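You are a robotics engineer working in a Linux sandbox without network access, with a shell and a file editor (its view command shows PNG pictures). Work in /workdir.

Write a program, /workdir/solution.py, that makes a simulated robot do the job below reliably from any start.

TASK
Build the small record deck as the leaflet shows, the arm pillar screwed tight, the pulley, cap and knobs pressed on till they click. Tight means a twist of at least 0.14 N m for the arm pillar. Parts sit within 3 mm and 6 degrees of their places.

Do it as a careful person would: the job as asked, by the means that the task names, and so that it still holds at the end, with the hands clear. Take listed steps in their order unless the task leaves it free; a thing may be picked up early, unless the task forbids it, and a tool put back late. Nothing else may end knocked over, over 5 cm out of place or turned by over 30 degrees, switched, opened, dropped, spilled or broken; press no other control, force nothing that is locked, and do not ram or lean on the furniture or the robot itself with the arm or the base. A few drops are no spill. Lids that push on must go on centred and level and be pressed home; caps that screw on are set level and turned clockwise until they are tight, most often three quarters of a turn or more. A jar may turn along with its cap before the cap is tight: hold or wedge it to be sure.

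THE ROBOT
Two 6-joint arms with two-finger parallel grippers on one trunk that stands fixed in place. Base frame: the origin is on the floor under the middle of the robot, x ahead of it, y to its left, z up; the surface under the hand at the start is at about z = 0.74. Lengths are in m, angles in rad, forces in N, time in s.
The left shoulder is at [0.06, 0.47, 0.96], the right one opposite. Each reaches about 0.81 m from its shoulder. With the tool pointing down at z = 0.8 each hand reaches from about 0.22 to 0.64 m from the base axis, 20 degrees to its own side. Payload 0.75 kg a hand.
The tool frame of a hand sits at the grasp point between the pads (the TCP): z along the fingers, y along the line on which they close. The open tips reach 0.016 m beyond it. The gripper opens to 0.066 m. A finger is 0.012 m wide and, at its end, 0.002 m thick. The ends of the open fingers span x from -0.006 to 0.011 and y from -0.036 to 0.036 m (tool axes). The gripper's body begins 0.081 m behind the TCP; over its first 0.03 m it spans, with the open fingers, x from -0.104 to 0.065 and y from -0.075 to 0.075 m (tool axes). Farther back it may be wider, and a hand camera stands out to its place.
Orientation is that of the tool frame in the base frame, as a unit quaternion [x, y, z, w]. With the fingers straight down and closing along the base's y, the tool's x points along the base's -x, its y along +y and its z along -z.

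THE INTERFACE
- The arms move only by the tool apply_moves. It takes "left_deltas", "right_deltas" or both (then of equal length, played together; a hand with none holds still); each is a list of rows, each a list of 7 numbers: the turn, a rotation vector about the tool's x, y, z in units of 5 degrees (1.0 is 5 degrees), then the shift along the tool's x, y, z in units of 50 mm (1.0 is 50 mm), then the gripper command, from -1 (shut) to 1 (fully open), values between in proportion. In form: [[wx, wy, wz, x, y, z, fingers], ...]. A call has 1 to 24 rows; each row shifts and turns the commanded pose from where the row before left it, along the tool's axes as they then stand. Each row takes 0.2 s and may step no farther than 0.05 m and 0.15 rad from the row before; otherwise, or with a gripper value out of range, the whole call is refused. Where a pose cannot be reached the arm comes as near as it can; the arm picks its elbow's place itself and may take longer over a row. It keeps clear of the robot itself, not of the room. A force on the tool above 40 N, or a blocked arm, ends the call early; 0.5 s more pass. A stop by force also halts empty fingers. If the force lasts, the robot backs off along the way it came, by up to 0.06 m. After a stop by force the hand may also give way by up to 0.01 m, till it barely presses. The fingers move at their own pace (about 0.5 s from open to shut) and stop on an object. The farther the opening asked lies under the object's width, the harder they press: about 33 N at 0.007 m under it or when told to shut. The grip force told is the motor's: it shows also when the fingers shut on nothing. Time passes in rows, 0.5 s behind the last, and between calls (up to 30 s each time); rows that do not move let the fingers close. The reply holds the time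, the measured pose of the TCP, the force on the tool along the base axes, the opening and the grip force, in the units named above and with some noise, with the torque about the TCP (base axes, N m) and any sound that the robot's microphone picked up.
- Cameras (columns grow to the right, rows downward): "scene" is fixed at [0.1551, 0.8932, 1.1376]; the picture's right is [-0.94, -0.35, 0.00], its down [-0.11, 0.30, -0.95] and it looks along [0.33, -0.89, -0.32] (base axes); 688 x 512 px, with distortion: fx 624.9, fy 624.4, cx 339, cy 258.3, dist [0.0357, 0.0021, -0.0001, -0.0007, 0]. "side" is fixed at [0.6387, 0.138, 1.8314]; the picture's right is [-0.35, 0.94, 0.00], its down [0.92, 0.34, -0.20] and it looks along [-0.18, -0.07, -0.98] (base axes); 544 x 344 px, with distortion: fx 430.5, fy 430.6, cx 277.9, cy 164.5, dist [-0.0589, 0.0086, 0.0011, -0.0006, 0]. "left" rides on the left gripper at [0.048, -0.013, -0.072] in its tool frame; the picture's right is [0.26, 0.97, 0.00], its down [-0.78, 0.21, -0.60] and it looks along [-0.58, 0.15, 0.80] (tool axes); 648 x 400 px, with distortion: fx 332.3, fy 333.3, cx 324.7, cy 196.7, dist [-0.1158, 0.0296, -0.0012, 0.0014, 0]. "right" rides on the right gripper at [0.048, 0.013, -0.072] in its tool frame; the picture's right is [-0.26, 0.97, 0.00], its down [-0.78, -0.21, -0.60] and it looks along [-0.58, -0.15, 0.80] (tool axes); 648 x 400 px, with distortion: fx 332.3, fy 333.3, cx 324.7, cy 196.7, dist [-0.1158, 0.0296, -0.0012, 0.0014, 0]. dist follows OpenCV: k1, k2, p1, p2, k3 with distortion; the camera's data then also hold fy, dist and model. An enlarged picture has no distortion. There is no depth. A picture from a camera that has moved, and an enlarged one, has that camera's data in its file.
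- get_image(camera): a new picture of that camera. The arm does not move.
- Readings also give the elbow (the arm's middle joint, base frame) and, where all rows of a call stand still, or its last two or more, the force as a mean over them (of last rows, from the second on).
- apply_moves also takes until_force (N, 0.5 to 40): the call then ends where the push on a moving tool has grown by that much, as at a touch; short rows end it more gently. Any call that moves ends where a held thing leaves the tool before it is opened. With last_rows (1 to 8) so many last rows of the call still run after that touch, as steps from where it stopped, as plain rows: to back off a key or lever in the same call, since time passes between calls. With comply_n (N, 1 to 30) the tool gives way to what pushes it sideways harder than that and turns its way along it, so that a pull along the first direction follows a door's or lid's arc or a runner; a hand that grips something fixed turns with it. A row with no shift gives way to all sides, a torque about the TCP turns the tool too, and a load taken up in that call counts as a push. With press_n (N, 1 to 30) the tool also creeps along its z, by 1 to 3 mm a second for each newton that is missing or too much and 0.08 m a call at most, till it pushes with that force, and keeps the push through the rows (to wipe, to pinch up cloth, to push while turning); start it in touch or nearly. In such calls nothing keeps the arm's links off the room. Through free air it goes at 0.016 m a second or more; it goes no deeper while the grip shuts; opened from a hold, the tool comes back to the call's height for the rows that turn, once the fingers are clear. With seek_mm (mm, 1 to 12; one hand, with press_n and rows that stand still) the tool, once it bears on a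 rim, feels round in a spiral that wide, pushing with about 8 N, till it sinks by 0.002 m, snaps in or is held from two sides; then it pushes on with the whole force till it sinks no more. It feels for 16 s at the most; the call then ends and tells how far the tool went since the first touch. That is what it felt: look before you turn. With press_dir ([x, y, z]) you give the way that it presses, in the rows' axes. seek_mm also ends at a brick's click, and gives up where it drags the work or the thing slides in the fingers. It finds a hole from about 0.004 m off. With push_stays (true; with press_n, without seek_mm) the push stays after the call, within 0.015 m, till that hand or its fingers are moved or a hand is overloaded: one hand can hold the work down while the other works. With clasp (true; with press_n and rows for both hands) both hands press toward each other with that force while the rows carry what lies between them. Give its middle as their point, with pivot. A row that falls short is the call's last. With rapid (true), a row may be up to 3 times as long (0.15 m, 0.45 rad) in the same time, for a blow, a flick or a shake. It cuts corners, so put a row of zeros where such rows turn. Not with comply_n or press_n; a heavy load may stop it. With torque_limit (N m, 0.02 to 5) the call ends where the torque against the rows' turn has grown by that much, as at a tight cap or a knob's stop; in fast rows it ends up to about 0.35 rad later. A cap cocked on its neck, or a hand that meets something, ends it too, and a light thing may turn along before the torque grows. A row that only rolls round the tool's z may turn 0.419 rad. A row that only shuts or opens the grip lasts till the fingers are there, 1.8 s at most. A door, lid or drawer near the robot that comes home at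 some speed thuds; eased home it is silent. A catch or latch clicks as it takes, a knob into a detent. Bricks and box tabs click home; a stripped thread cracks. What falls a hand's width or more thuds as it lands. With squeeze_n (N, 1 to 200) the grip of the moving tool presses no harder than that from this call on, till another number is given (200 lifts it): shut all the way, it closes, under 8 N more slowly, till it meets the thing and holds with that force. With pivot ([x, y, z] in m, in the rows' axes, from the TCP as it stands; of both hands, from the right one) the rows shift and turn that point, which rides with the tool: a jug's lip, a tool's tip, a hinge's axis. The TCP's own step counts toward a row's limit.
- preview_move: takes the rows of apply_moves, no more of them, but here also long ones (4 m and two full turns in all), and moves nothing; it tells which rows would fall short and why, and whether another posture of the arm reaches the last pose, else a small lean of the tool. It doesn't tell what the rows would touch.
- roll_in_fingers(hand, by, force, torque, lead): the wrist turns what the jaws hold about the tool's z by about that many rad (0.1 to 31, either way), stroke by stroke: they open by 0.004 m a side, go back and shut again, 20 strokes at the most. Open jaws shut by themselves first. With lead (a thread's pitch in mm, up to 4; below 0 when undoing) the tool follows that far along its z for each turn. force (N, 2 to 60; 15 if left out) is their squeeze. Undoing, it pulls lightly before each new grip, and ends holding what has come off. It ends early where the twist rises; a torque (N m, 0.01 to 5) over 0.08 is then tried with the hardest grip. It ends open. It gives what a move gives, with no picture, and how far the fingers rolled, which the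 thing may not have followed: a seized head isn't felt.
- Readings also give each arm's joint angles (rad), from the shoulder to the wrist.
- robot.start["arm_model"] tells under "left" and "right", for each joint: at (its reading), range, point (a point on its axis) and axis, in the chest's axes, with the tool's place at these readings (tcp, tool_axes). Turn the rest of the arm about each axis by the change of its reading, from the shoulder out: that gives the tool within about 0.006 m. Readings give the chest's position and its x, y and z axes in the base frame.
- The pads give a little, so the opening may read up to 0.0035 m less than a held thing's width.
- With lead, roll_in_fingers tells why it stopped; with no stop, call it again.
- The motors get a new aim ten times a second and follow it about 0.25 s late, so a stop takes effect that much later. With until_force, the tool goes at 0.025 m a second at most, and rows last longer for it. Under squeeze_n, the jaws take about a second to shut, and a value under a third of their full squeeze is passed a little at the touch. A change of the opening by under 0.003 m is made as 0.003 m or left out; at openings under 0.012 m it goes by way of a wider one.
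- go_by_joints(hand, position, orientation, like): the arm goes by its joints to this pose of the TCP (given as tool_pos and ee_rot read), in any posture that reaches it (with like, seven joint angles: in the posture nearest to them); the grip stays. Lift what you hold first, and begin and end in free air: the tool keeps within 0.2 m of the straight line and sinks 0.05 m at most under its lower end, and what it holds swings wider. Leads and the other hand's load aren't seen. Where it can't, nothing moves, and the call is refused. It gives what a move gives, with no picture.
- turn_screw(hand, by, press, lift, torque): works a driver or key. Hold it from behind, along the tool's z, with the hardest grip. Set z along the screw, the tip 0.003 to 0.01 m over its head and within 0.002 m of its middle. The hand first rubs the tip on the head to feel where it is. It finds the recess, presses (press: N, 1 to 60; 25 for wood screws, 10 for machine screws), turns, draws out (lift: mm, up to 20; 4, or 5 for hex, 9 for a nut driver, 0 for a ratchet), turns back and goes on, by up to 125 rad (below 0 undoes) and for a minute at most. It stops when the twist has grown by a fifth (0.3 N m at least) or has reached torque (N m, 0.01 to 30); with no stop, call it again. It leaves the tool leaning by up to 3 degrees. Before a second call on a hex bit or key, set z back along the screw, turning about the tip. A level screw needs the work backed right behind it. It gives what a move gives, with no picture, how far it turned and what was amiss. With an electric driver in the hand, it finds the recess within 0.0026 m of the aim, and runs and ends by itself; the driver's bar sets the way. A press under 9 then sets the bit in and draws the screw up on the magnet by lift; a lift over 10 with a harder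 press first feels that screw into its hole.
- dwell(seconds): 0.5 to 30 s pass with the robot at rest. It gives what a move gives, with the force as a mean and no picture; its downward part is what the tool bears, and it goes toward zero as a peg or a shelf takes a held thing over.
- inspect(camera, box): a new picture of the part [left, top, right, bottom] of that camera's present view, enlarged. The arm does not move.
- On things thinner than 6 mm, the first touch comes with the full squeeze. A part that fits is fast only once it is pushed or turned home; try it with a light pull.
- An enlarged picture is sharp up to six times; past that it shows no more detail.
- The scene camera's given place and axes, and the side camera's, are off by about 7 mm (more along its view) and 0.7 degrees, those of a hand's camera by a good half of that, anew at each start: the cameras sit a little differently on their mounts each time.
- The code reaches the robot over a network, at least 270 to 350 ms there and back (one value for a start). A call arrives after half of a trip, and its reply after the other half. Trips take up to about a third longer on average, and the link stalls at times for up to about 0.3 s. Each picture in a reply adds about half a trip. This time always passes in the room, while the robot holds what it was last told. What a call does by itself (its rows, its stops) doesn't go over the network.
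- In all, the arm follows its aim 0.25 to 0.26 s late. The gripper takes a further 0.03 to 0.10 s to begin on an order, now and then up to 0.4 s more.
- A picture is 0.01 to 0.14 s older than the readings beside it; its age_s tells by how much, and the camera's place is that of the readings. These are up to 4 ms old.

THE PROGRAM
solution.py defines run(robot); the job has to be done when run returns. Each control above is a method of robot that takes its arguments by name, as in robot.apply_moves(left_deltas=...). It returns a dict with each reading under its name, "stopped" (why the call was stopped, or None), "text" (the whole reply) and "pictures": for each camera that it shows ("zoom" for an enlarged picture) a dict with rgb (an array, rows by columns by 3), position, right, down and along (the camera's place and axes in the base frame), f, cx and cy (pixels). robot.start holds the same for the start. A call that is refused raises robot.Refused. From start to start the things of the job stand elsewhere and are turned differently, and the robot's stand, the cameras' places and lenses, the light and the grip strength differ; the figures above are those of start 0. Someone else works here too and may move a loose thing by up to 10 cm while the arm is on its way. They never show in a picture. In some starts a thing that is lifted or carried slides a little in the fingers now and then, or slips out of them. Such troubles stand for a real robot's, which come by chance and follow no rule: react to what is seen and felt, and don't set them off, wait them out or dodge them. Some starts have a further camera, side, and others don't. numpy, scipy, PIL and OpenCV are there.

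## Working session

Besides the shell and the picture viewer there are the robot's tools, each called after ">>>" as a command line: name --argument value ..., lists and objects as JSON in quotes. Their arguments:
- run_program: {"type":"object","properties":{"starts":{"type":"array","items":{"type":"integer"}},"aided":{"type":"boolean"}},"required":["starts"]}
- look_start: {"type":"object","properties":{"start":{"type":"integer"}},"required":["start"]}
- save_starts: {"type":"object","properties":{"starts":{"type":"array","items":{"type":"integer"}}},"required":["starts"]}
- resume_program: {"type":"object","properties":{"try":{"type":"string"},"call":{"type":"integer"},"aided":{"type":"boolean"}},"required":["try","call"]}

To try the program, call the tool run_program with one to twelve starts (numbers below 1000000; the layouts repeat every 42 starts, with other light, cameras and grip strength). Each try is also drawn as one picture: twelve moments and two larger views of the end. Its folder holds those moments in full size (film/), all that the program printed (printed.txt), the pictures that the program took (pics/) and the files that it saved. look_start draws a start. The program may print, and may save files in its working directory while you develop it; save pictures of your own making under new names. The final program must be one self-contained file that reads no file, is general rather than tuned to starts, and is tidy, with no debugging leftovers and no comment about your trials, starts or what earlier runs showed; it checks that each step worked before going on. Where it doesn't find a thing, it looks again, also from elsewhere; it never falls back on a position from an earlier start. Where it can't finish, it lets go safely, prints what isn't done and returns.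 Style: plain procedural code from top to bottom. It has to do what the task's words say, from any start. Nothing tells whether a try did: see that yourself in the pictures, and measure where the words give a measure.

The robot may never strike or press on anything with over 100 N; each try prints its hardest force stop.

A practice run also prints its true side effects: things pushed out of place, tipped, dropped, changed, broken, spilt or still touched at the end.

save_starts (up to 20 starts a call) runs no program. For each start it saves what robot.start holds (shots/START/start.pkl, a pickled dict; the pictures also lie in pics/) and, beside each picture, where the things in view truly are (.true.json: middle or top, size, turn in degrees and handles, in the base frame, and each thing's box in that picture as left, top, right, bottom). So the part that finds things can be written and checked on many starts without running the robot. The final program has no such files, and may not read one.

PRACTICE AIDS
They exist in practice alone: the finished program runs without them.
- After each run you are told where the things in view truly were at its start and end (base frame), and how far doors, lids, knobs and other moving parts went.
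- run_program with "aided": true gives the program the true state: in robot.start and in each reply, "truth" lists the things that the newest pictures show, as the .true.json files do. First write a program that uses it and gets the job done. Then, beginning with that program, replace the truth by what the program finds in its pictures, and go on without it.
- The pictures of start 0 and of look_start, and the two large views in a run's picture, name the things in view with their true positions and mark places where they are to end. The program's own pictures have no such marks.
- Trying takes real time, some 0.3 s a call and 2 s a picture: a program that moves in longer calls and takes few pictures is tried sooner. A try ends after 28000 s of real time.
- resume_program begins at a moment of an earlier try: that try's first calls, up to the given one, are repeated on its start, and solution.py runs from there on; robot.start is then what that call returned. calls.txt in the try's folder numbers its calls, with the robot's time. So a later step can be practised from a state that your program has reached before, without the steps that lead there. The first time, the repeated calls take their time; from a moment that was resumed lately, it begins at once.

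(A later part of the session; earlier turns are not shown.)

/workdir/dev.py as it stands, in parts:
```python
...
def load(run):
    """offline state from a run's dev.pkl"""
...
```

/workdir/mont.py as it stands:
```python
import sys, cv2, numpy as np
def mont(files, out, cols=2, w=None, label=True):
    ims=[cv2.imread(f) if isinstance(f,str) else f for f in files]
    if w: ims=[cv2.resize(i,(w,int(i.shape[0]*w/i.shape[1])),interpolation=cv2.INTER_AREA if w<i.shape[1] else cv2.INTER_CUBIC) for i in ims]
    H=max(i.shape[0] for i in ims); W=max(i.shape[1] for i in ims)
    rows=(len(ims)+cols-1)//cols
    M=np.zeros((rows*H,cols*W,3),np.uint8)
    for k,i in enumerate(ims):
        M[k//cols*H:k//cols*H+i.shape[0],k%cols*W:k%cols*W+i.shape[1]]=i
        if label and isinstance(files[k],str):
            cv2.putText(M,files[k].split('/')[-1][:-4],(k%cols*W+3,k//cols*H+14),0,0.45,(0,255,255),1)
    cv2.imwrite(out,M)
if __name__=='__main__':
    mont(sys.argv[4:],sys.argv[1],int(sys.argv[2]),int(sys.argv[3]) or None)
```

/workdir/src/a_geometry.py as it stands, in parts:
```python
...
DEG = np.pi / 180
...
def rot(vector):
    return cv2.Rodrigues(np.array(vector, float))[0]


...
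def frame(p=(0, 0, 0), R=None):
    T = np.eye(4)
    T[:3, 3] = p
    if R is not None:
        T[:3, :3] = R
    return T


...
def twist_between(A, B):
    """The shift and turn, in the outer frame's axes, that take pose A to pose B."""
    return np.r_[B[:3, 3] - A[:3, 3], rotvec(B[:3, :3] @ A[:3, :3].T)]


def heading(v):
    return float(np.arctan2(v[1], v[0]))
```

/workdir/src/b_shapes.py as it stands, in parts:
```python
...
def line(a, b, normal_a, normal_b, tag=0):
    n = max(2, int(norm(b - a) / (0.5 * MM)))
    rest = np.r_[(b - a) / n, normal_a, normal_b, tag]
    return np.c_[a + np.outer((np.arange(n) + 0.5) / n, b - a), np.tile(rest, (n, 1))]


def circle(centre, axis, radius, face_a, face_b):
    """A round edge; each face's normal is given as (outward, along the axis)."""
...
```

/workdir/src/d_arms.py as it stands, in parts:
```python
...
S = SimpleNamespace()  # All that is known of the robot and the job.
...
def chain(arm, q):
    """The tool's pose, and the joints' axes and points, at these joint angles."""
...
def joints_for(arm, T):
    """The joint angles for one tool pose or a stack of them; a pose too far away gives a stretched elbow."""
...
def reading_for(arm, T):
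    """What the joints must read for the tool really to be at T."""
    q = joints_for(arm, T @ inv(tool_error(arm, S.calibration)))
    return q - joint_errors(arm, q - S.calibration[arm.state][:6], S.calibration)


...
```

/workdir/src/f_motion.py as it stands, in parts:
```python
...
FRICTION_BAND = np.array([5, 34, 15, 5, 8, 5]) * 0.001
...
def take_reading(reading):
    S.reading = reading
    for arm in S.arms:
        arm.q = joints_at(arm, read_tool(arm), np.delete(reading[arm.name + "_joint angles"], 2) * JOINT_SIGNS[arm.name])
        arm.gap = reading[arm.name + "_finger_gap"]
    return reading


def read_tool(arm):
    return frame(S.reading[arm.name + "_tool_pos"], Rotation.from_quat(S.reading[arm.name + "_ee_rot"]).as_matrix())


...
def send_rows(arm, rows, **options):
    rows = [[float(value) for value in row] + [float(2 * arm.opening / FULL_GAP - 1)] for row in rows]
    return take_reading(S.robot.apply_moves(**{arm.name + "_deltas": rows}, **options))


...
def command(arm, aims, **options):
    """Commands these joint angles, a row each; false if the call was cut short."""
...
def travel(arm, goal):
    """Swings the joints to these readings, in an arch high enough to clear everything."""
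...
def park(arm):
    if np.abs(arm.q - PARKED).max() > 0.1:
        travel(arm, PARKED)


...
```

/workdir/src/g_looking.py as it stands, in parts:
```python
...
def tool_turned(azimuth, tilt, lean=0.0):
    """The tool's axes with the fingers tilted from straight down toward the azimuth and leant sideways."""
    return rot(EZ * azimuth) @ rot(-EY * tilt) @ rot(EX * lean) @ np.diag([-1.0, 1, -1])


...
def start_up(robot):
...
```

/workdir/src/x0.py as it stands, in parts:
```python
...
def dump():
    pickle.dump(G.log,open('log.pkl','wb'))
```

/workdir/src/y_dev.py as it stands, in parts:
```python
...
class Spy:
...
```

```bash
cd /workdir && cat exp/fric.py | head -50; cat runs/007_start1/printed.txt | tail -32; python3 - <<'E'
import pickle
d=pickle.load(open('runs/007_start1/dev.pkl','rb'))
print(d['calls'][-1][2]['text'][:1500])
E
```

```text
exec(open('src/x0.py').read()); exec(open('src/kin0.py').read())
import cv2
def jac(h,q):
    p,R=fk(h,q); J=np.zeros((6,6))
    for j in range(6):
        d=np.zeros(6); d[j]=1e-5; p2,R2=fk(h,q+d); J[:3,j]=(p2-p)/1e-5; J[3:,j]=Rot.from_matrix(R2@R.T).as_rotvec()/1e-5
    return J
img=np.full((1200,1800,3),255,np.uint8)
for si,run in enumerate(('005_start5','005_start9')):
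  D=pickle.load(open(f'runs/{run}/D.pkl','rb'))
  for hi,h in enumerate(('right','left')):
    d=[x for x in D if x[0]==h]
    Q=np.array([x[1] for x in d]); M=np.array([q6(x[3],h) for x in d]); st=np.array([x[2] for x in d])
    E=M-Q; need=Q[1:]-M[:-1]; 
    Tq=np.array([jac(h,m).T@np.r_[x[3][h+'_ft_force'],x[3][h+'_moment']] for m,x in zip(M,d)])
    print(run,h)
    for j in range(6):
        up=need[:,j]>0.025; dn=need[:,j]<-0.025
        A=np.c_[E[:,j],np.ones(len(E))]; k=np.linalg.lstsq(A,Tq[:,j],rcond=None)[0]
        e=E[1:,j]*1000; s=st[1:]
        print(j,'up %.1f+-%.1f (still %.1f) dn %.1f+-%.1f (still %.1f)'%(e[up].mean(),e[up].std(),e[up&(s>0)].mean(),e[dn].mean(),e[dn].std(),e[dn&(s>0)].mean()),'kp',k,'res mrad %.1f'%((Tq[:,j]-A@k).std()/k[0]*1000))
        o=np.array([j*300+150,(si*2+hi)*300+150])
        cv2.line(img,tuple(o-[140,0]),tuple(o+[140,0]),(200,200,200)); cv2.line(img,tuple(o-[0,140]),tuple(o+[0,140]),(200,200,200))
        for a,b,ss in zip(need[:,j],e,s):
            cv2.circle(img,(int(o[0]+np.clip(a*2000,-140,140)),int(o[1]-b*5)),2,(0,0,255) if ss else (255,0,0),-1)
cv2.imwrite('tmp/a.png',img)
right 350 90 False [0. 0. 0. 0. 0. 0.]
right 200 90 False [0. 0. 0. 0. 0. 0.]
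right 0 140 False [0. 0. 0. 0. 0. 0.]
go [-1.033  0.361  2.906  0.058 -0.084  0.115]
[ 0.43  -0.089 -0.124] [-0.271 -0.031 -0.971] [ 0.998 -1.64  -1.007] [-3.542 15.062 -6.423 -0.337 -0.947  0.48 ]
[-0.023  1.046 -2.113] [-1.383 -0.725  0.771] [ 1.507 -0.817  3.575] [-5.143 20.628 -9.228 -8.682 -1.245  3.468]
[ 2.784 -1.092  0.412] [-0.848  1.041 -1.343] [-1.209 -0.628 -2.637] [-3.527 13.961 -9.402 -8.216  4.796  1.885]
[0.876 0.174 3.845] [-0.535  0.259  0.077] [ 0.213 -0.507 -1.118] [-4.33  16.756 -3.904 -3.958 -3.947 -1.924]
[-0.583  0.025 -0.566] [ 1.74  -0.786 -0.004] [-0.434  1.247 -0.366] [ -2.958  15.233  -6.707 -10.825  -4.793   2.881]
[2.345 0.661 2.889] [-2.089  0.03  -1.623] [-1.526 -0.95  -1.219] [-4.397 20.017 -6.902 -3.028 -1.714 -0.367]
go [ 0.293  0.07  -3.856  0.007 -0.002 -0.346]
[-0.246  0.243 -0.781] [0.201 0.475 1.364] [ 0.636 -0.138  3.184] [-3.842 15.682  0.704 -1.653 -6.017 -4.652]
[-0.215  0.833  0.404] [-0.302  0.562 -0.605] [-0.803 -1.24  -1.442] [-5.721 14.805 -3.217 -1.859 -3.437 -9.623]
[ 0.412 -1.25  -1.127] [ 1.006 -0.647  0.587] [0.944 0.465 0.606] [-2.551 12.277  1.986 -3.089 -2.797 -2.353]
[-0.728  0.755  1.575] [-1.229 -1.243  0.047] [0.771 1.453 0.963] [-3.485 19.64  -2.985 -7.935  0.602 -2.137]
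[ 0.816 -1.726 -3.608] [-0.829  0.076 -0.83 ] [ 0.032 -0.06  -0.976] [-4.082 11.49  -6.9   -3.798  3.802 -9.193]
[-0.038  1.205  2.059] [ 0.43  -0.172  0.832] [ 0.649 -0.442  0.344] [-4.436 12.735  2.467 -2.97  -5.583 -5.427]
go [ 0.13  -0.789  0.931  0.302 -0.208  0.177]
[ 0.203 -0.04  -0.531] [-0.825  1.189 -0.788] [-1.258 -0.531 -2.141] [-7.111 12.532 -7.865 -0.93   2.711 -6.553]
[0.973 1.028 1.882] [0.583 0.308 0.665] [ 0.36  -1.191  0.057] [-4.546 13.024 -0.857 -1.604 -1.783 -0.84 ]
[-0.454  0.592 -1.833] [ 0.663 -1.44  -1.38 ] [-0.455  0.252  1.569] [-4.594 10.853 -2.072 -5.28  -2.144 -4.584]
[0.383 0.17  3.26 ] [-0.061 -0.032  0.021] [ 1.131 -0.264 -0.041] [-3.608 15.753 -0.52  -3.794 -2.362 -2.268]
[-0.066  0.117  0.375] [-0.371  0.39   0.153] [ 0.462 -0.575 -0.321] [-4.394 17.593 -3.226 -1.473  1.092 -6.662]
[ 0.326 -0.813 -0.669] [-0.019  0.633 -0.22 ] [0.342 1.295 0.953] [-3.819 13.845  0.634 -5.485 -0.277 -3.848]
go [-0.304 -1.204 -3.751 -0.225  0.183 -0.194]
[-0.139 -0.158  0.385] [-0.538 -0.279  0.381] [-0.433 -0.067  0.481] [-2.416 14.518 -5.881 -7.446  2.488 -2.   ]
[-1.012  0.838 -0.794] [-0.271 -0.362 -0.926] [ 0.146 -0.828 -1.098] [-3.046  9.779 -5.238 -4.365 -0.539  2.74 ]
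[-0.362  1.147  2.315] [ 0.842 -0.076  0.054] [-0.001 -0.343  1.003] [-4.155 15.374 -4.56  -1.169  0.046 -7.515]
[-0.784  1.055 -2.575] [ 0.425 -1.006  0.348] [ 0.455 -1.427  1.563] [-0.718 14.999 -5.212 -7.2   -3.692 -1.542]
[0.802 1.865 2.275] [-0.544  0.701  0.005] [-0.35 -0.99 -0.02] [-4.085 18.322 -4.479 -5.978 -5.528 -1.945]
[ 1.941 -0.759  0.404] [ 0.159 -0.014 -0.522] [ 0.209  0.811 -1.613] [-0.887 12.021  0.272 -6.606 -1.608 -0.233]
calls 131
t: 252.2
left_tool_pos: [0.3314, 0.4719, 1.154]
left_ee_rot: [0.0, 0.983, 0.003, 0.182]
left_ft_force: [0.1, 0.1, 0.1]
left_moment: [0.01, 0.06, -0.03]
left_finger_gap: 0.0659
left_grip_force: 0.1
left_joint angles: [-0.003, -0.485, 0.0, 1.761, -0.005, 1.499, -0.003]
left_elbow: [-0.0271, 0.47, 1.2529]
right_tool_pos: [0.4507, -0.0697, 0.8659]
right_ee_rot: [-0.344, 0.93, 0.053, 0.117]
right_ft_force: [-4.8, -4.8, 0.1]
right_moment: [0.03, 0.0, -0.04]
right_finger_gap: 0.0659
right_grip_force: 0.0
right_joint angles: [0.799, 0.644, 0.0, 1.285, -0.005, 0.956, 0.091]
right_elbow: [0.2192, -0.307, 1.164]
right joints allow a turn about the tool's z of: [2.967, -3.142]
chest position: [0.0001, 0.0001, 0.96]
chest axes: [[1.0, 0.0, 0.0], [0.0, 1.0, 0.0], [0.0, 0.0, 1.0]]
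```

```bash
cd /workdir && cat > exp/run_fric.py <<'E'
def run(robot):
    robot=Spy(robot); start_up(robot)
    arm=S.arms[1]; park(S.arms[0])
    P=np.array([0.45,-0.08,0.90]); T=frame(P,tool_turned(heading(P-arm.shoulder)+0.3,0.4))
    travel(arm,reading_for(arm,T))
    log=[]
    def rec(tag): log.append((tag,S.reading['t'],arm.aim.copy(),arm.q.copy()))
    rec('start')
    w=np.array([1,2,1.3,1,1,1])*0.001
    for way,n in ((-1,30),(1,36),(-1,36)):
        for k in range(n):
            command(arm,[arm.aim+way*w]); rec('stair')
        for s in (1,3,6):
            take_reading(robot.dwell(seconds=s)); rec('dwell')
    rng=np.random.default_rng(0)
    base=arm.aim.copy()
    for rows in (1,3,8):
      for way in (1,-1):
        for k in range(5):
            goal=base+rng.uniform(-3,3,6)*0.001
            command(arm,[goal-way*(FRICTION_BAND+0.012)]); rec('back')
            command(arm,list(np.linspace(arm.aim,goal,rows+1)[1:])); rec('approach%d%+d'%(rows,way))
    for k in range(8):
        goal=base+rng.uniform(-3,3,6)*0.001
        amp=[FRICTION_BAND/2*(1.35-0.7*i/22)+0.002*(1-i/22) for i in range(23)]
        command(arm,[goal+a*(-1)**i for i,a in enumerate(amp)]+[goal]); rec('dither')
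    pickle.dump(log,open('log.pkl','wb'))
E
./mk exp/run_fric.py
```

```text
1071 solution.py
```

>>> run_program --starts '[1,2]'

```text
start 1: the program ran to its end; ended at 283 s after 181 calls; force stops 0; side effects: none; picture: runs/008_start1/film.png
truly, at the start (base frame, m): deck plinth middle [0.489, 0.027, 0.776], turned 81.0 degrees; idler wheel middle [0.462, 0.237, 0.756], turned 170.0 degrees; platter spindle middle [0.348, 0.369, 0.785], turned -132.0 degrees; deck platter middle [0.517, 0.392, 0.767], turned -51.0 degrees; record weight middle [0.593, -0.319, 0.758], turned 2.0 degrees; arm rest middle [0.428, -0.315, 0.776], turned -90.0 degrees; tone arm middle [0.511, -0.175, 0.77], turned -90.0 degrees; counterweight middle [0.318, -0.298, 0.762], turned -134.0 degrees; headshell middle [0.505, -0.217, 0.76], turned -9.0 degrees; motor pulley middle [0.336, -0.065, 0.757], turned -76.0 degrees; arm pillar middle [0.517, -0.297, 0.763], turned 99.0 degrees; pivot cap middle [0.591, -0.242, 0.757], turned 136.0 degrees; deck knob middle [0.368, -0.383, 0.751], turned -174.0 degrees; deck knob middle [0.397, -0.324, 0.758], turned -107.0 degrees; record deck parts board middle [0.473, 0.02, 0.756], turned -90.0 degrees
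truly, at the end (base frame, m): deck plinth middle [0.489, 0.027, 0.776], turned 81.0 degrees; idler wheel middle [0.462, 0.237, 0.756], turned 170.0 degrees; platter spindle middle [0.348, 0.369, 0.785], turned -132.0 degrees; deck platter middle [0.517, 0.392, 0.767], turned -51.0 degrees; record weight middle [0.593, -0.319, 0.758], turned 2.0 degrees; arm rest middle [0.428, -0.315, 0.776], turned -90.0 degrees; tone arm middle [0.511, -0.175, 0.77], turned -90.0 degrees; counterweight middle [0.318, -0.298, 0.762], turned -134.0 degrees; headshell middle [0.505, -0.217, 0.76], turned -9.0 degrees; motor pulley middle [0.336, -0.065, 0.757], turned -76.0 degrees; arm pillar middle [0.517, -0.297, 0.763], turned 99.0 degrees; pivot cap middle [0.591, -0.242, 0.757], turned 136.0 degrees; deck knob middle [0.368, -0.383, 0.751], turned -174.0 degrees; deck knob middle [0.397, -0.324, 0.758], turned -107.0 degrees; record deck parts board middle [0.473, 0.02, 0.756], turned -90.0 degrees; record deck leaflet middle [0.8, -0.028, 0.873], turned -97.0 degrees

start 2: the program ran to its end; ended at 280 s after 181 calls; force stops 0; side effects: none; picture: runs/008_start2/film.png
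truly, at the start (base frame, m): deck plinth middle [0.394, -0.169, 0.776], turned -89.0 degrees; idler wheel middle [0.298, 0.26, 0.753], turned -125.0 degrees; platter spindle middle [0.416, 0.086, 0.785], turned 61.0 degrees; deck platter middle [0.449, 0.242, 0.767], turned -102.0 degrees; record weight middle [0.581, -0.352, 0.758], turned -27.0 degrees; arm rest middle [0.38, -0.475, 0.776], turned -90.0 degrees; tone arm middle [0.463, -0.335, 0.77], turned -90.0 degrees; counterweight middle [0.5, -0.478, 0.762], turned 101.0 degrees; headshell middle [0.441, -0.375, 0.76], turned -21.0 degrees; motor pulley middle [0.294, 0.024, 0.757], turned -70.0 degrees; arm pillar middle [0.431, -0.48, 0.763], turned 81.0 degrees; pivot cap middle [0.481, -0.404, 0.757], turned 40.0 degrees; deck knob middle [0.596, -0.455, 0.752], turned 70.0 degrees; deck knob middle [0.324, -0.465, 0.758], turned -76.0 degrees; record deck parts board middle [0.425, -0.14, 0.756], turned -90.0 degrees; record deck leaflet middle [0.764, -0.088, 0.873], turned -88.0 degrees
truly, at the end (base frame, m): deck plinth middle [0.394, -0.169, 0.776], turned -89.0 degrees; idler wheel middle [0.298, 0.26, 0.753], turned -125.0 degrees; platter spindle middle [0.416, 0.086, 0.785], turned 61.0 degrees; deck platter middle [0.449, 0.242, 0.767], turned -102.0 degrees; record weight middle [0.581, -0.352, 0.758], turned -27.0 degrees; arm rest middle [0.38, -0.475, 0.776], turned -90.0 degrees; tone arm middle [0.463, -0.335, 0.77], turned -90.0 degrees; counterweight middle [0.5, -0.478, 0.762], turned 101.0 degrees; headshell middle [0.441, -0.375, 0.76], turned -21.0 degrees; motor pulley middle [0.294, 0.024, 0.757], turned -70.0 degrees; arm pillar middle [0.431, -0.48, 0.763], turned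 81.0 degrees; pivot cap middle [0.481, -0.404, 0.757], turned 40.0 degrees; deck knob middle [0.596, -0.455, 0.752], turned 70.0 degrees; deck knob middle [0.324, -0.465, 0.758], turned -76.0 degrees; record deck parts board middle [0.425, -0.14, 0.756], turned -90.0 degrees; record deck leaflet middle [0.764, -0.088, 0.873], turned -88.0 degrees
```

```bash
cd /workdir && cat > exp/fr3.py <<'E'
from dev import *
img=np.full((800,1800,3),255,np.uint8)
for si,run in enumerate(('008_start1','008_start2')):
    L=pickle.load(open(f'runs/{run}/log.pkl','rb'))
    A=np.array([l[2] for l in L])*1000; Q=np.array([l[3] for l in L])*1000; tags=np.array([l[0] for l in L])
    st=np.isin(tags,['start','stair','dwell'])
    for j in range(6):
        o=np.array([j*300+150,si*400+200]); a=A[st,j]-A[st,j].mean(); q=Q[st,j]-A[st,j].mean(); k=130/np.abs(a).max()
        cv2.line(img,tuple(o+(-140,140)),tuple(o+(140,-140)),(200,200,200))
        pts=(o+np.c_[a,-q]*k).astype(np.int32)
        cv2.polylines(img,[pts],False,(255,0,0),1)
        for p,t in zip(pts,tags[st]): cv2.circle(img,tuple(p),2,(0,0,255) if t=='dwell' else (0,0,0),-1)
    for t in sorted(set(tags)):
        if t[0]=='a' or t=='dither':
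            e=(Q-A)[tags==t]; print(t,e.mean(0).round(1),e.std(0).round(2))
    i=np.flatnonzero(tags=='dwell'); 
    for k in (i[0],i[3],i[6]): print((Q-A)[k-1:k+3].round(1))
cv2.imwrite('tmp/a.png',img)
E
./py exp/fr3.py
```

```text
approach1+1 [-1.6 10.3 -2.4 -4.8 -7.4 -3.4] [2.24 3.81 5.53 2.73 4.14 2.43]
approach1-1 [ 7.5 55.7 10.9 -5.3  4.5  9.3] [1.24 2.99 3.77 2.3  2.84 2.52]
approach3+1 [ 0.1 11.2 -2.1 -9.  -6.1  1.8] [0.79 1.38 2.47 1.93 4.93 3.03]
approach3-1 [ 3.1 52.2 13.2 -1.4  5.3  1.2] [1.62 3.41 5.09 2.56 3.08 3.38]
approach8+1 [-2.8  5.6  3.6 -4.9 -5.8 -5.1] [0.99 1.49 2.97 0.99 3.42 1.28]
approach8-1 [ 1.9 47.1 17.8 -1.2  6.   0.1] [0.84 2.68 2.59 4.15 1.32 4.22]
dither [-1.7 26.2 15.3  0.1  1.5 -3.7] [1.09 3.   1.89 2.43 3.02 3.74]
[[ 4.2 52.2  7.7 -8.7  3.4  7.1]
 [ 3.8 50.2  6.6 -8.5  2.7  5.9]
 [ 3.  47.7  5.9 -7.1  2.8  4.8]
 [ 2.7 45.   3.9 -6.7  3.4  5.4]]
[[-2.1  9.4 -0.6 -2.8  2.9 -5.1]
 [-1.9 11.  -0.8 -2.6  2.7 -5.1]
 [-1.2 11.6  1.3 -2.4  3.5 -4.8]
 [-0.4 13.5  3.1 -2.1  2.5 -4.7]]
[[ 3.1 54.5  8.9 -5.8  3.4  0.7]
 [ 2.8 53.1  7.1 -5.2  4.7 -0.1]
 [ 2.6 51.   4.3 -5.6  5.9 -0.5]
 [ 1.5 47.   2.8 -5.8  5.6 -0. ]]
approach1+1 [-2.6 19.1 -5.7 -0.6 -7.  -3.7] [3.04 3.68 7.11 2.56 4.51 3.82]
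approach1-1 [ 0.4 62.   5.6  3.8 13.1 -0.4] [2.55 3.37 7.38 3.76 3.57 2.47]
approach3+1 [-3.1 15.7 -3.4  1.1 -1.5 -5.1] [0.58 2.57 4.81 2.11 3.77 4.1 ]
approach3-1 [ 2.7 60.2 10.8  0.5  7.7  2.6] [1.27 2.67 4.64 1.74 3.17 3.97]
approach8+1 [-1.5 14.7 -2.5 -3.5 -1.3  0.1] [1.   1.69 2.17 3.56 2.29 4.06]
approach8-1 [ 1.8 57.9  6.8  1.6 11.9 -0.8] [0.88 2.11 2.8  1.38 2.17 1.38]
dither [ 0.6 41.4 -6.7  0.1 14.4  0.6] [1.53 2.65 2.95 3.84 2.09 4.41]
[[ 2.2 57.1 12.4  1.6  2.9 -3.7]
 [ 1.7 56.  10.4  1.3  3.4 -3.7]
 [ 1.3 54.1  8.3  2.3  3.1 -3.3]
 [ 1.3 50.9  6.3  0.6  3.4 -3.3]]
[[-4.  18.1 -4.6  2.6  6.  -3.1]
 [-3.6 18.7 -4.6  2.2  6.9 -2.4]
 [-3.2 19.6 -3.1  1.7  6.3 -3.5]
 [-1.9 21.2 -1.5  2.4  4.4 -2.7]]
[[ 0.8 59.5  6.4  1.8  9.5 -3.5]
 [ 0.5 58.1  6.3  1.7  9.3 -3.4]
 [ 0.2 56.5  4.2  1.4  8.1 -3.4]
 [-0.1 52.8  2.9  1.2  7.  -3.7]]
```

View /workdir/tmp/a.png

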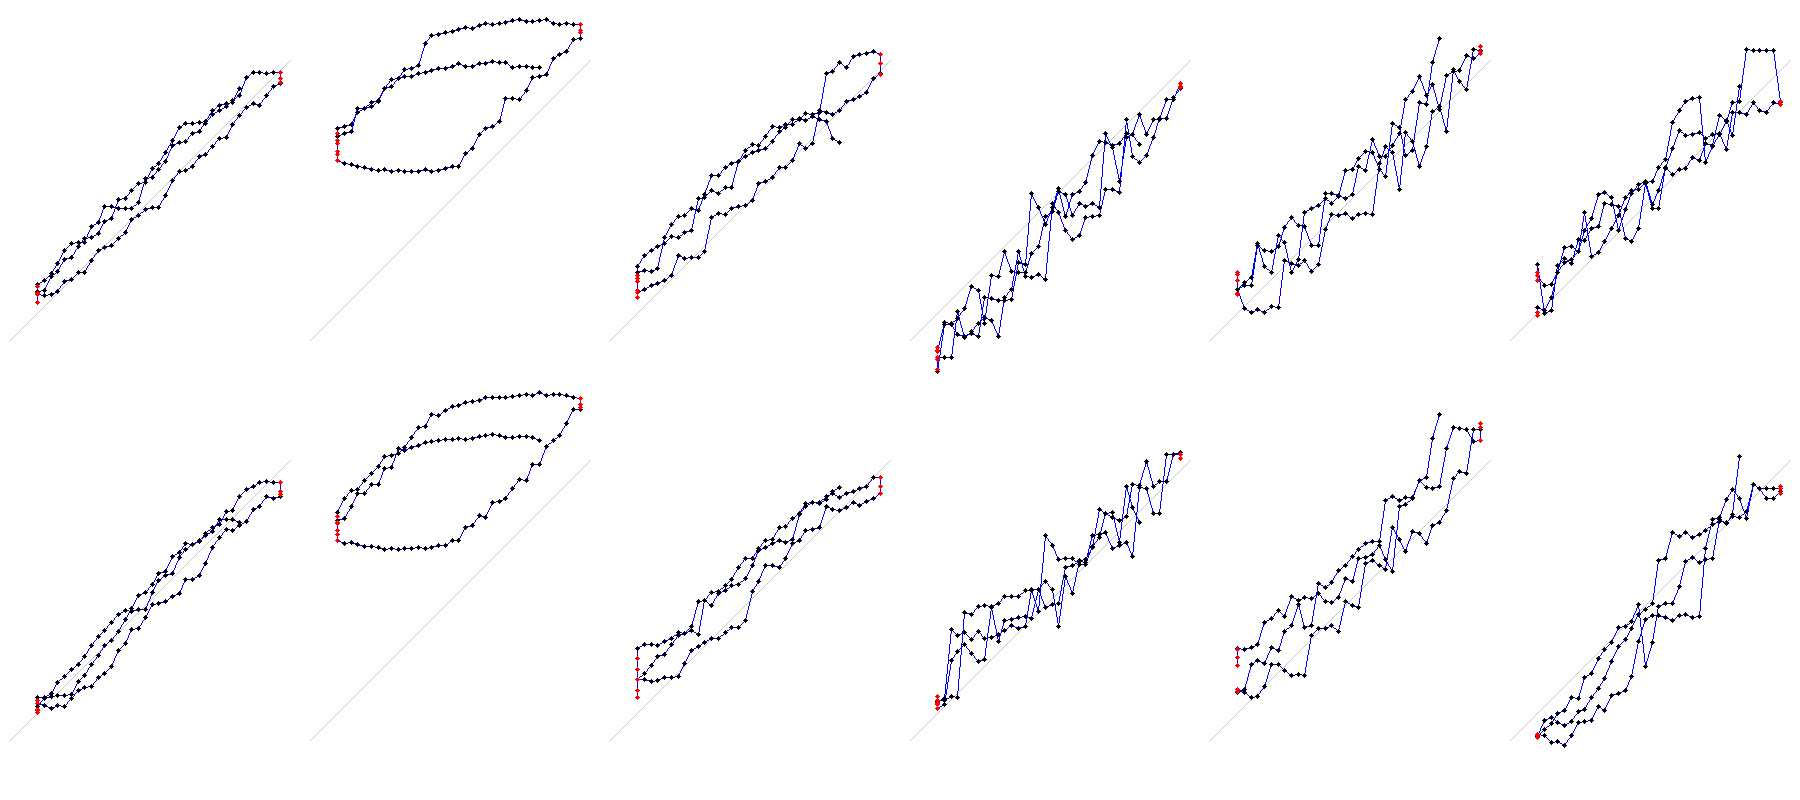

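```bash
cd /workdir && cat > exp/run_fric2.py <<'E'
def run(robot):
    robot=Spy(robot); start_up(robot)
    arm=S.arms[1]; park(S.arms[0])
    P=np.array([0.45,-0.08,0.90]); T=frame(P,tool_turned(heading(P-arm.shoulder)+0.3,0.4))
    travel(arm,reading_for(arm,T))
    log=[]
    def rec(tag): log.append((tag,S.reading['t'],arm.aim.copy(),arm.q.copy(),read_tool(arm),S.reading['right_ft_force'],S.reading['right_moment']))
    rec('start')
    for k in range(15): send_rows(arm,np.zeros((1,6))); rec('zero')
    for k in range(15): send_rows(arm,np.zeros((6,6))); rec('zero6')
    for k in range(15): send_rows(arm,np.ones((1,6))*1e-5); rec('tiny')
    for k in range(15): send_rows(arm,np.ones((6,6))*1e-5); rec('tiny6')
    for k in range(15): send_rows(arm,np.r_[np.ones((1,6))*1e-5,np.zeros((5,6))]); rec('tiny1zero5')
    for k in range(15): send_rows(arm,np.zeros((1,6)),until_force=10); rec('zero_until')
    for k in range(15): robot.apply_moves(left_deltas=[[0,0,0,0,0,0.01*(-1)**k,1]]); take_reading(robot.dwell(seconds=0.5)); rec('other')
    for k in range(20): send_rows(arm,np.array([[0,0,0,0,0,0.01]])); rec('z.5mm')
    for k in range(20): send_rows(arm,np.array([[0,0,0,0,0,0.01]]*4)); rec('z.5mmx4')
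    pickle.dump(log,open('log.pkl','wb'))
E
./mk exp/run_fric2.py; cat > exp/fr4.py <<'E'
from dev import *
L=pickle.load(open(sorted(glob.glob('runs/*/log.pkl'))[-1],'rb'))
tags=np.array([l[0] for l in L]); Q=np.array([l[3] for l in L])*1000
for t in dict.fromkeys(tags):
    if t=='start': continue
    i=np.flatnonzero(tags==t); d=np.diff(Q[i],axis=0)
    tw=np.array([twist_between(L[a][4],L[b][4]) for a,b in zip(i,i[1:])])*1000
    print(t,'dq std',d.std(0).round(1),'twist std',tw.std(0).round(1), 'level std',Q[i].std(0).round(1))
print(Q[tags=='zero'].round(1))
E
```

```text
1062 solution.py
```

>>> run_program --starts '[1]'

```text
start 1: the program ran to its end; ended at 240 s after 162 calls; force stops 0; side effects: none; picture: runs/009_start1/film.png
truly, at the start (base frame, m): deck plinth middle [0.489, 0.027, 0.776], turned 81.0 degrees; idler wheel middle [0.462, 0.237, 0.756], turned 170.0 degrees; platter spindle middle [0.348, 0.369, 0.785], turned -132.0 degrees; deck platter middle [0.517, 0.392, 0.767], turned -51.0 degrees; record weight middle [0.593, -0.319, 0.758], turned 2.0 degrees; arm rest middle [0.428, -0.315, 0.776], turned -90.0 degrees; tone arm middle [0.511, -0.175, 0.77], turned -90.0 degrees; counterweight middle [0.318, -0.298, 0.762], turned -134.0 degrees; headshell middle [0.505, -0.217, 0.76], turned -9.0 degrees; motor pulley middle [0.336, -0.065, 0.757], turned -76.0 degrees; arm pillar middle [0.517, -0.297, 0.763], turned 99.0 degrees; pivot cap middle [0.591, -0.242, 0.757], turned 136.0 degrees; deck knob middle [0.368, -0.383, 0.751], turned -174.0 degrees; deck knob middle [0.397, -0.324, 0.758], turned -107.0 degrees; record deck parts board middle [0.473, 0.02, 0.756], turned -90.0 degrees
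truly, at the end (base frame, m): deck plinth middle [0.489, 0.027, 0.776], turned 81.0 degrees; idler wheel middle [0.462, 0.237, 0.756], turned 170.0 degrees; platter spindle middle [0.348, 0.369, 0.785], turned -132.0 degrees; deck platter middle [0.517, 0.392, 0.767], turned -51.0 degrees; record weight middle [0.593, -0.319, 0.758], turned 2.0 degrees; arm rest middle [0.428, -0.315, 0.776], turned -90.0 degrees; tone arm middle [0.511, -0.175, 0.77], turned -90.0 degrees; counterweight middle [0.318, -0.298, 0.762], turned -134.0 degrees; headshell middle [0.505, -0.217, 0.76], turned -9.0 degrees; motor pulley middle [0.336, -0.065, 0.757], turned -76.0 degrees; arm pillar middle [0.517, -0.297, 0.763], turned 99.0 degrees; pivot cap middle [0.591, -0.242, 0.757], turned 136.0 degrees; deck knob middle [0.368, -0.383, 0.751], turned -174.0 degrees; deck knob middle [0.397, -0.324, 0.758], turned -107.0 degrees; record deck parts board middle [0.473, 0.02, 0.756], turned -90.0 degrees; record deck leaflet middle [0.8, -0.028, 0.873], turned -97.0 degrees
```

```bash
cd /workdir && ./py exp/fr4.py
```

```text
zero dq std [0.2 0.3 0.4 0.3 0.4 0.5] twist std [0.1 0.1 0.1 0.7 0.3 1.2] level std [0.5 1.2 1.4 0.5 0.9 0.5]
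zero6 dq std [0.1 0.3 0.3 0.4 0.5 0.3] twist std [0.1 0.1 0.2 1.1 0.6 0.7] level std [0.2 1.6 0.3 0.3 0.7 0.3]
tiny dq std [0.  0.2 0.2 0.  0.1 0. ] twist std [0.  0.  0.1 0.  0.  0. ] level std [0.  0.5 0.2 0.  0.3 0. ]
tiny6 dq std [0.1 0.1 0.1 0.  0.1 0. ] twist std [0. 0. 0. 0. 0. 0.] level std [0.1 0.5 0.1 0.  0.2 0. ]
tiny1zero5 dq std [0.1 0.2 0.2 0.1 0.2 0.2] twist std [0.1 0.1 0.  0.3 0.4 0.4] level std [0.1 0.3 0.2 0.1 0.3 0.3]
zero_until dq std [0.  0.  0.  0.1 0.  0.3] twist std [0. 0. 0. 0. 0. 0.] level std [0.1 0.1 0.  0.2 0.1 0.6]
other dq std [0.  0.  0.1 0.  0.  0. ] twist std [0. 0. 0. 0. 0. 0.] level std [0.  0.1 0.1 0.  0.  0. ]
z.5mm dq std [0.3 0.4 0.5 0.4 1.5 0.1] twist std [0.3 0.2 0.2 1.4 1.3 0.4] level std [0.7 2.6 1.3 0.5 5.9 0.2]
z.5mmx4 dq std [0.5 2.  1.2 0.6 2.  0.6] twist std [0.3 0.4 1.1 2.  2.5 1.3] level std [ 2.8 29.2 11.8  1.3 15.7  0.5]
[[ 738.   519.1 1427.7  177.3  839.5 -444.7]
 [ 737.9  519.2 1428.1  177.2  839.9 -444.8]
 [ 737.9  519.8 1428.2  176.6  839.9 -444.7]
 [ 737.5  520.3 1429.   176.5  839.7 -444.9]
 [ 737.4  520.7 1429.2  176.5  839.5 -445. ]
 [ 737.1  520.7 1429.5  177.   839.5 -444. ]
 [ 736.9  520.5 1430.9  177.   838.  -444.2]
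 [ 736.8  520.8 1431.2  177.   837.9 -444.2]
 [ 737.   521.5 1431.3  177.   837.5 -444.2]
 [ 736.9  522.2 1431.   177.7  837.8 -445.8]
 [ 736.7  522.4 1431.2  177.8  837.8 -445.4]
 [ 736.8  522.3 1431.4  177.9  837.9 -445.4]
 [ 736.8  522.6 1431.4  177.9  837.7 -445.4]
 [ 736.7  523.  1431.4  177.8  837.9 -445.5]
 [ 736.   522.6 1432.1  178.   838.1 -445. ]]
```

```bash
cd /workdir && cat > exp/run_fric2.py <<'E'
def run(robot):
    robot=Spy(robot); start_up(robot)
    arm=S.arms[1]; park(S.arms[0])
    P=np.array([0.45,-0.08,0.90]); T=frame(P,tool_turned(heading(P-arm.shoulder)+0.3,0.4))
    travel(arm,reading_for(arm,T))
    log=[]; C=[chain(arm,arm.aim)[0]]
    def rec(tag): log.append((tag,S.reading['t'],joints_for(arm,C[0]),arm.q.copy(),read_tool(arm),S.reading['right_ft_force'],S.reading['right_moment']))
    def go_(tag,rows,n=30):
        rows=np.array(rows,float)*0.001
        for k in range(n):
            for r in rows: C[0]=C[0]@frame(r[3:],rot(r[:3]))
            send_rows(arm,rows/np.r_[[5*DEG]*3,[0.05]*3]); rec(tag)
    go_('roll1',[[0,0,1,0,0,0]])
    go_('roll3',[[0,0,-3,0,0,0]])
    go_('y1',[[0,0,0,0,1,0]])
    go_('rx1',[[1,0,0,0,0,0]])
    go_('y-1+rz',[[0,0,0.5,0,-1,0]])
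    go_('rx-1,then z',[[-1,0,0,0,0,0],[0,0,0,0,0,0.2]])
    pickle.dump(log,open('log.pkl','wb'))
E
./mk exp/run_fric2.py; cat > exp/fr4.py <<'E'
from dev import *
L=pickle.load(open(sorted(glob.glob('runs/*/log.pkl'))[-1],'rb'))
tags=np.array([l[0] for l in L]); Q=np.array([l[3] for l in L])*1000; A=np.array([l[2] for l in L])*1000
img=np.full((1000,1800,3),255,np.uint8)
for j in range(6):
    e=(Q-A)[:,j]; e=e-(30 if j==1 else 0); y0=j*160+90
    cv2.line(img,(0,y0),(1800,y0),(200,200,200))
    cv2.polylines(img,[np.c_[np.arange(len(e))*1800/len(e),y0-e*(2 if j==1 else 5)].astype(np.int32)],False,(255,0,0),1)
for t in dict.fromkeys(tags):
    x=int(np.flatnonzero(tags==t)[0]*1800/len(tags)); cv2.line(img,(x,0),(x,1000),(0,0,0)); cv2.putText(img,str(t),(x+3,15),0,0.6,(0,0,255))
cv2.imwrite('tmp/a.png',img)
E
```

```text
1063 solution.py
```

>>> run_program --starts '[1]'

```text
start 1: the program ran to its end; ended at 206 s after 182 calls; force stops 0; side effects: none; picture: runs/010_start1/film.png
truly, at the start (base frame, m): deck plinth middle [0.489, 0.027, 0.776], turned 81.0 degrees; idler wheel middle [0.462, 0.237, 0.756], turned 170.0 degrees; platter spindle middle [0.348, 0.369, 0.785], turned -132.0 degrees; deck platter middle [0.517, 0.392, 0.767], turned -51.0 degrees; record weight middle [0.593, -0.319, 0.758], turned 2.0 degrees; arm rest middle [0.428, -0.315, 0.776], turned -90.0 degrees; tone arm middle [0.511, -0.175, 0.77], turned -90.0 degrees; counterweight middle [0.318, -0.298, 0.762], turned -134.0 degrees; headshell middle [0.505, -0.217, 0.76], turned -9.0 degrees; motor pulley middle [0.336, -0.065, 0.757], turned -76.0 degrees; arm pillar middle [0.517, -0.297, 0.763], turned 99.0 degrees; pivot cap middle [0.591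, -0.242, 0.757], turned 136.0 degrees; deck knob middle [0.368, -0.383, 0.751], turned -174.0 degrees; deck knob middle [0.397, -0.324, 0.758], turned -107.0 degrees; record deck parts board middle [0.473, 0.02, 0.756], turned -90.0 degrees
truly, at the end (base frame, m): deck plinth middle [0.489, 0.027, 0.776], turned 81.0 degrees; idler wheel middle [0.462, 0.237, 0.756], turned 170.0 degrees; platter spindle middle [0.348, 0.369, 0.785], turned -132.0 degrees; deck platter middle [0.517, 0.392, 0.767], turned -51.0 degrees; record weight middle [0.593, -0.319, 0.758], turned 2.0 degrees; arm rest middle [0.428, -0.315, 0.776], turned -90.0 degrees; tone arm middle [0.511, -0.175, 0.77], turned -90.0 degrees; counterweight middle [0.318, -0.298, 0.762], turned -134.0 degrees; headshell middle [0.505, -0.217, 0.76], turned -9.0 degrees; motor pulley middle [0.336, -0.065, 0.757], turned -76.0 degrees; arm pillar middle [0.517, -0.297, 0.763], turned 99.0 degrees; pivot cap middle [0.591, -0.242, 0.757], turned 136.0 degrees; deck knob middle [0.368, -0.383, 0.751], turned -174.0 degrees; deck knob middle [0.397, -0.324, 0.758], turned -107.0 degrees; record deck parts board middle [0.473, 0.02, 0.756], turned -90.0 degrees; record deck leaflet middle [0.8, -0.028, 0.873], turned -97.0 degrees
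```

```bash
cd /workdir && ./py exp/fr4.py
```

```text
(no output)
```

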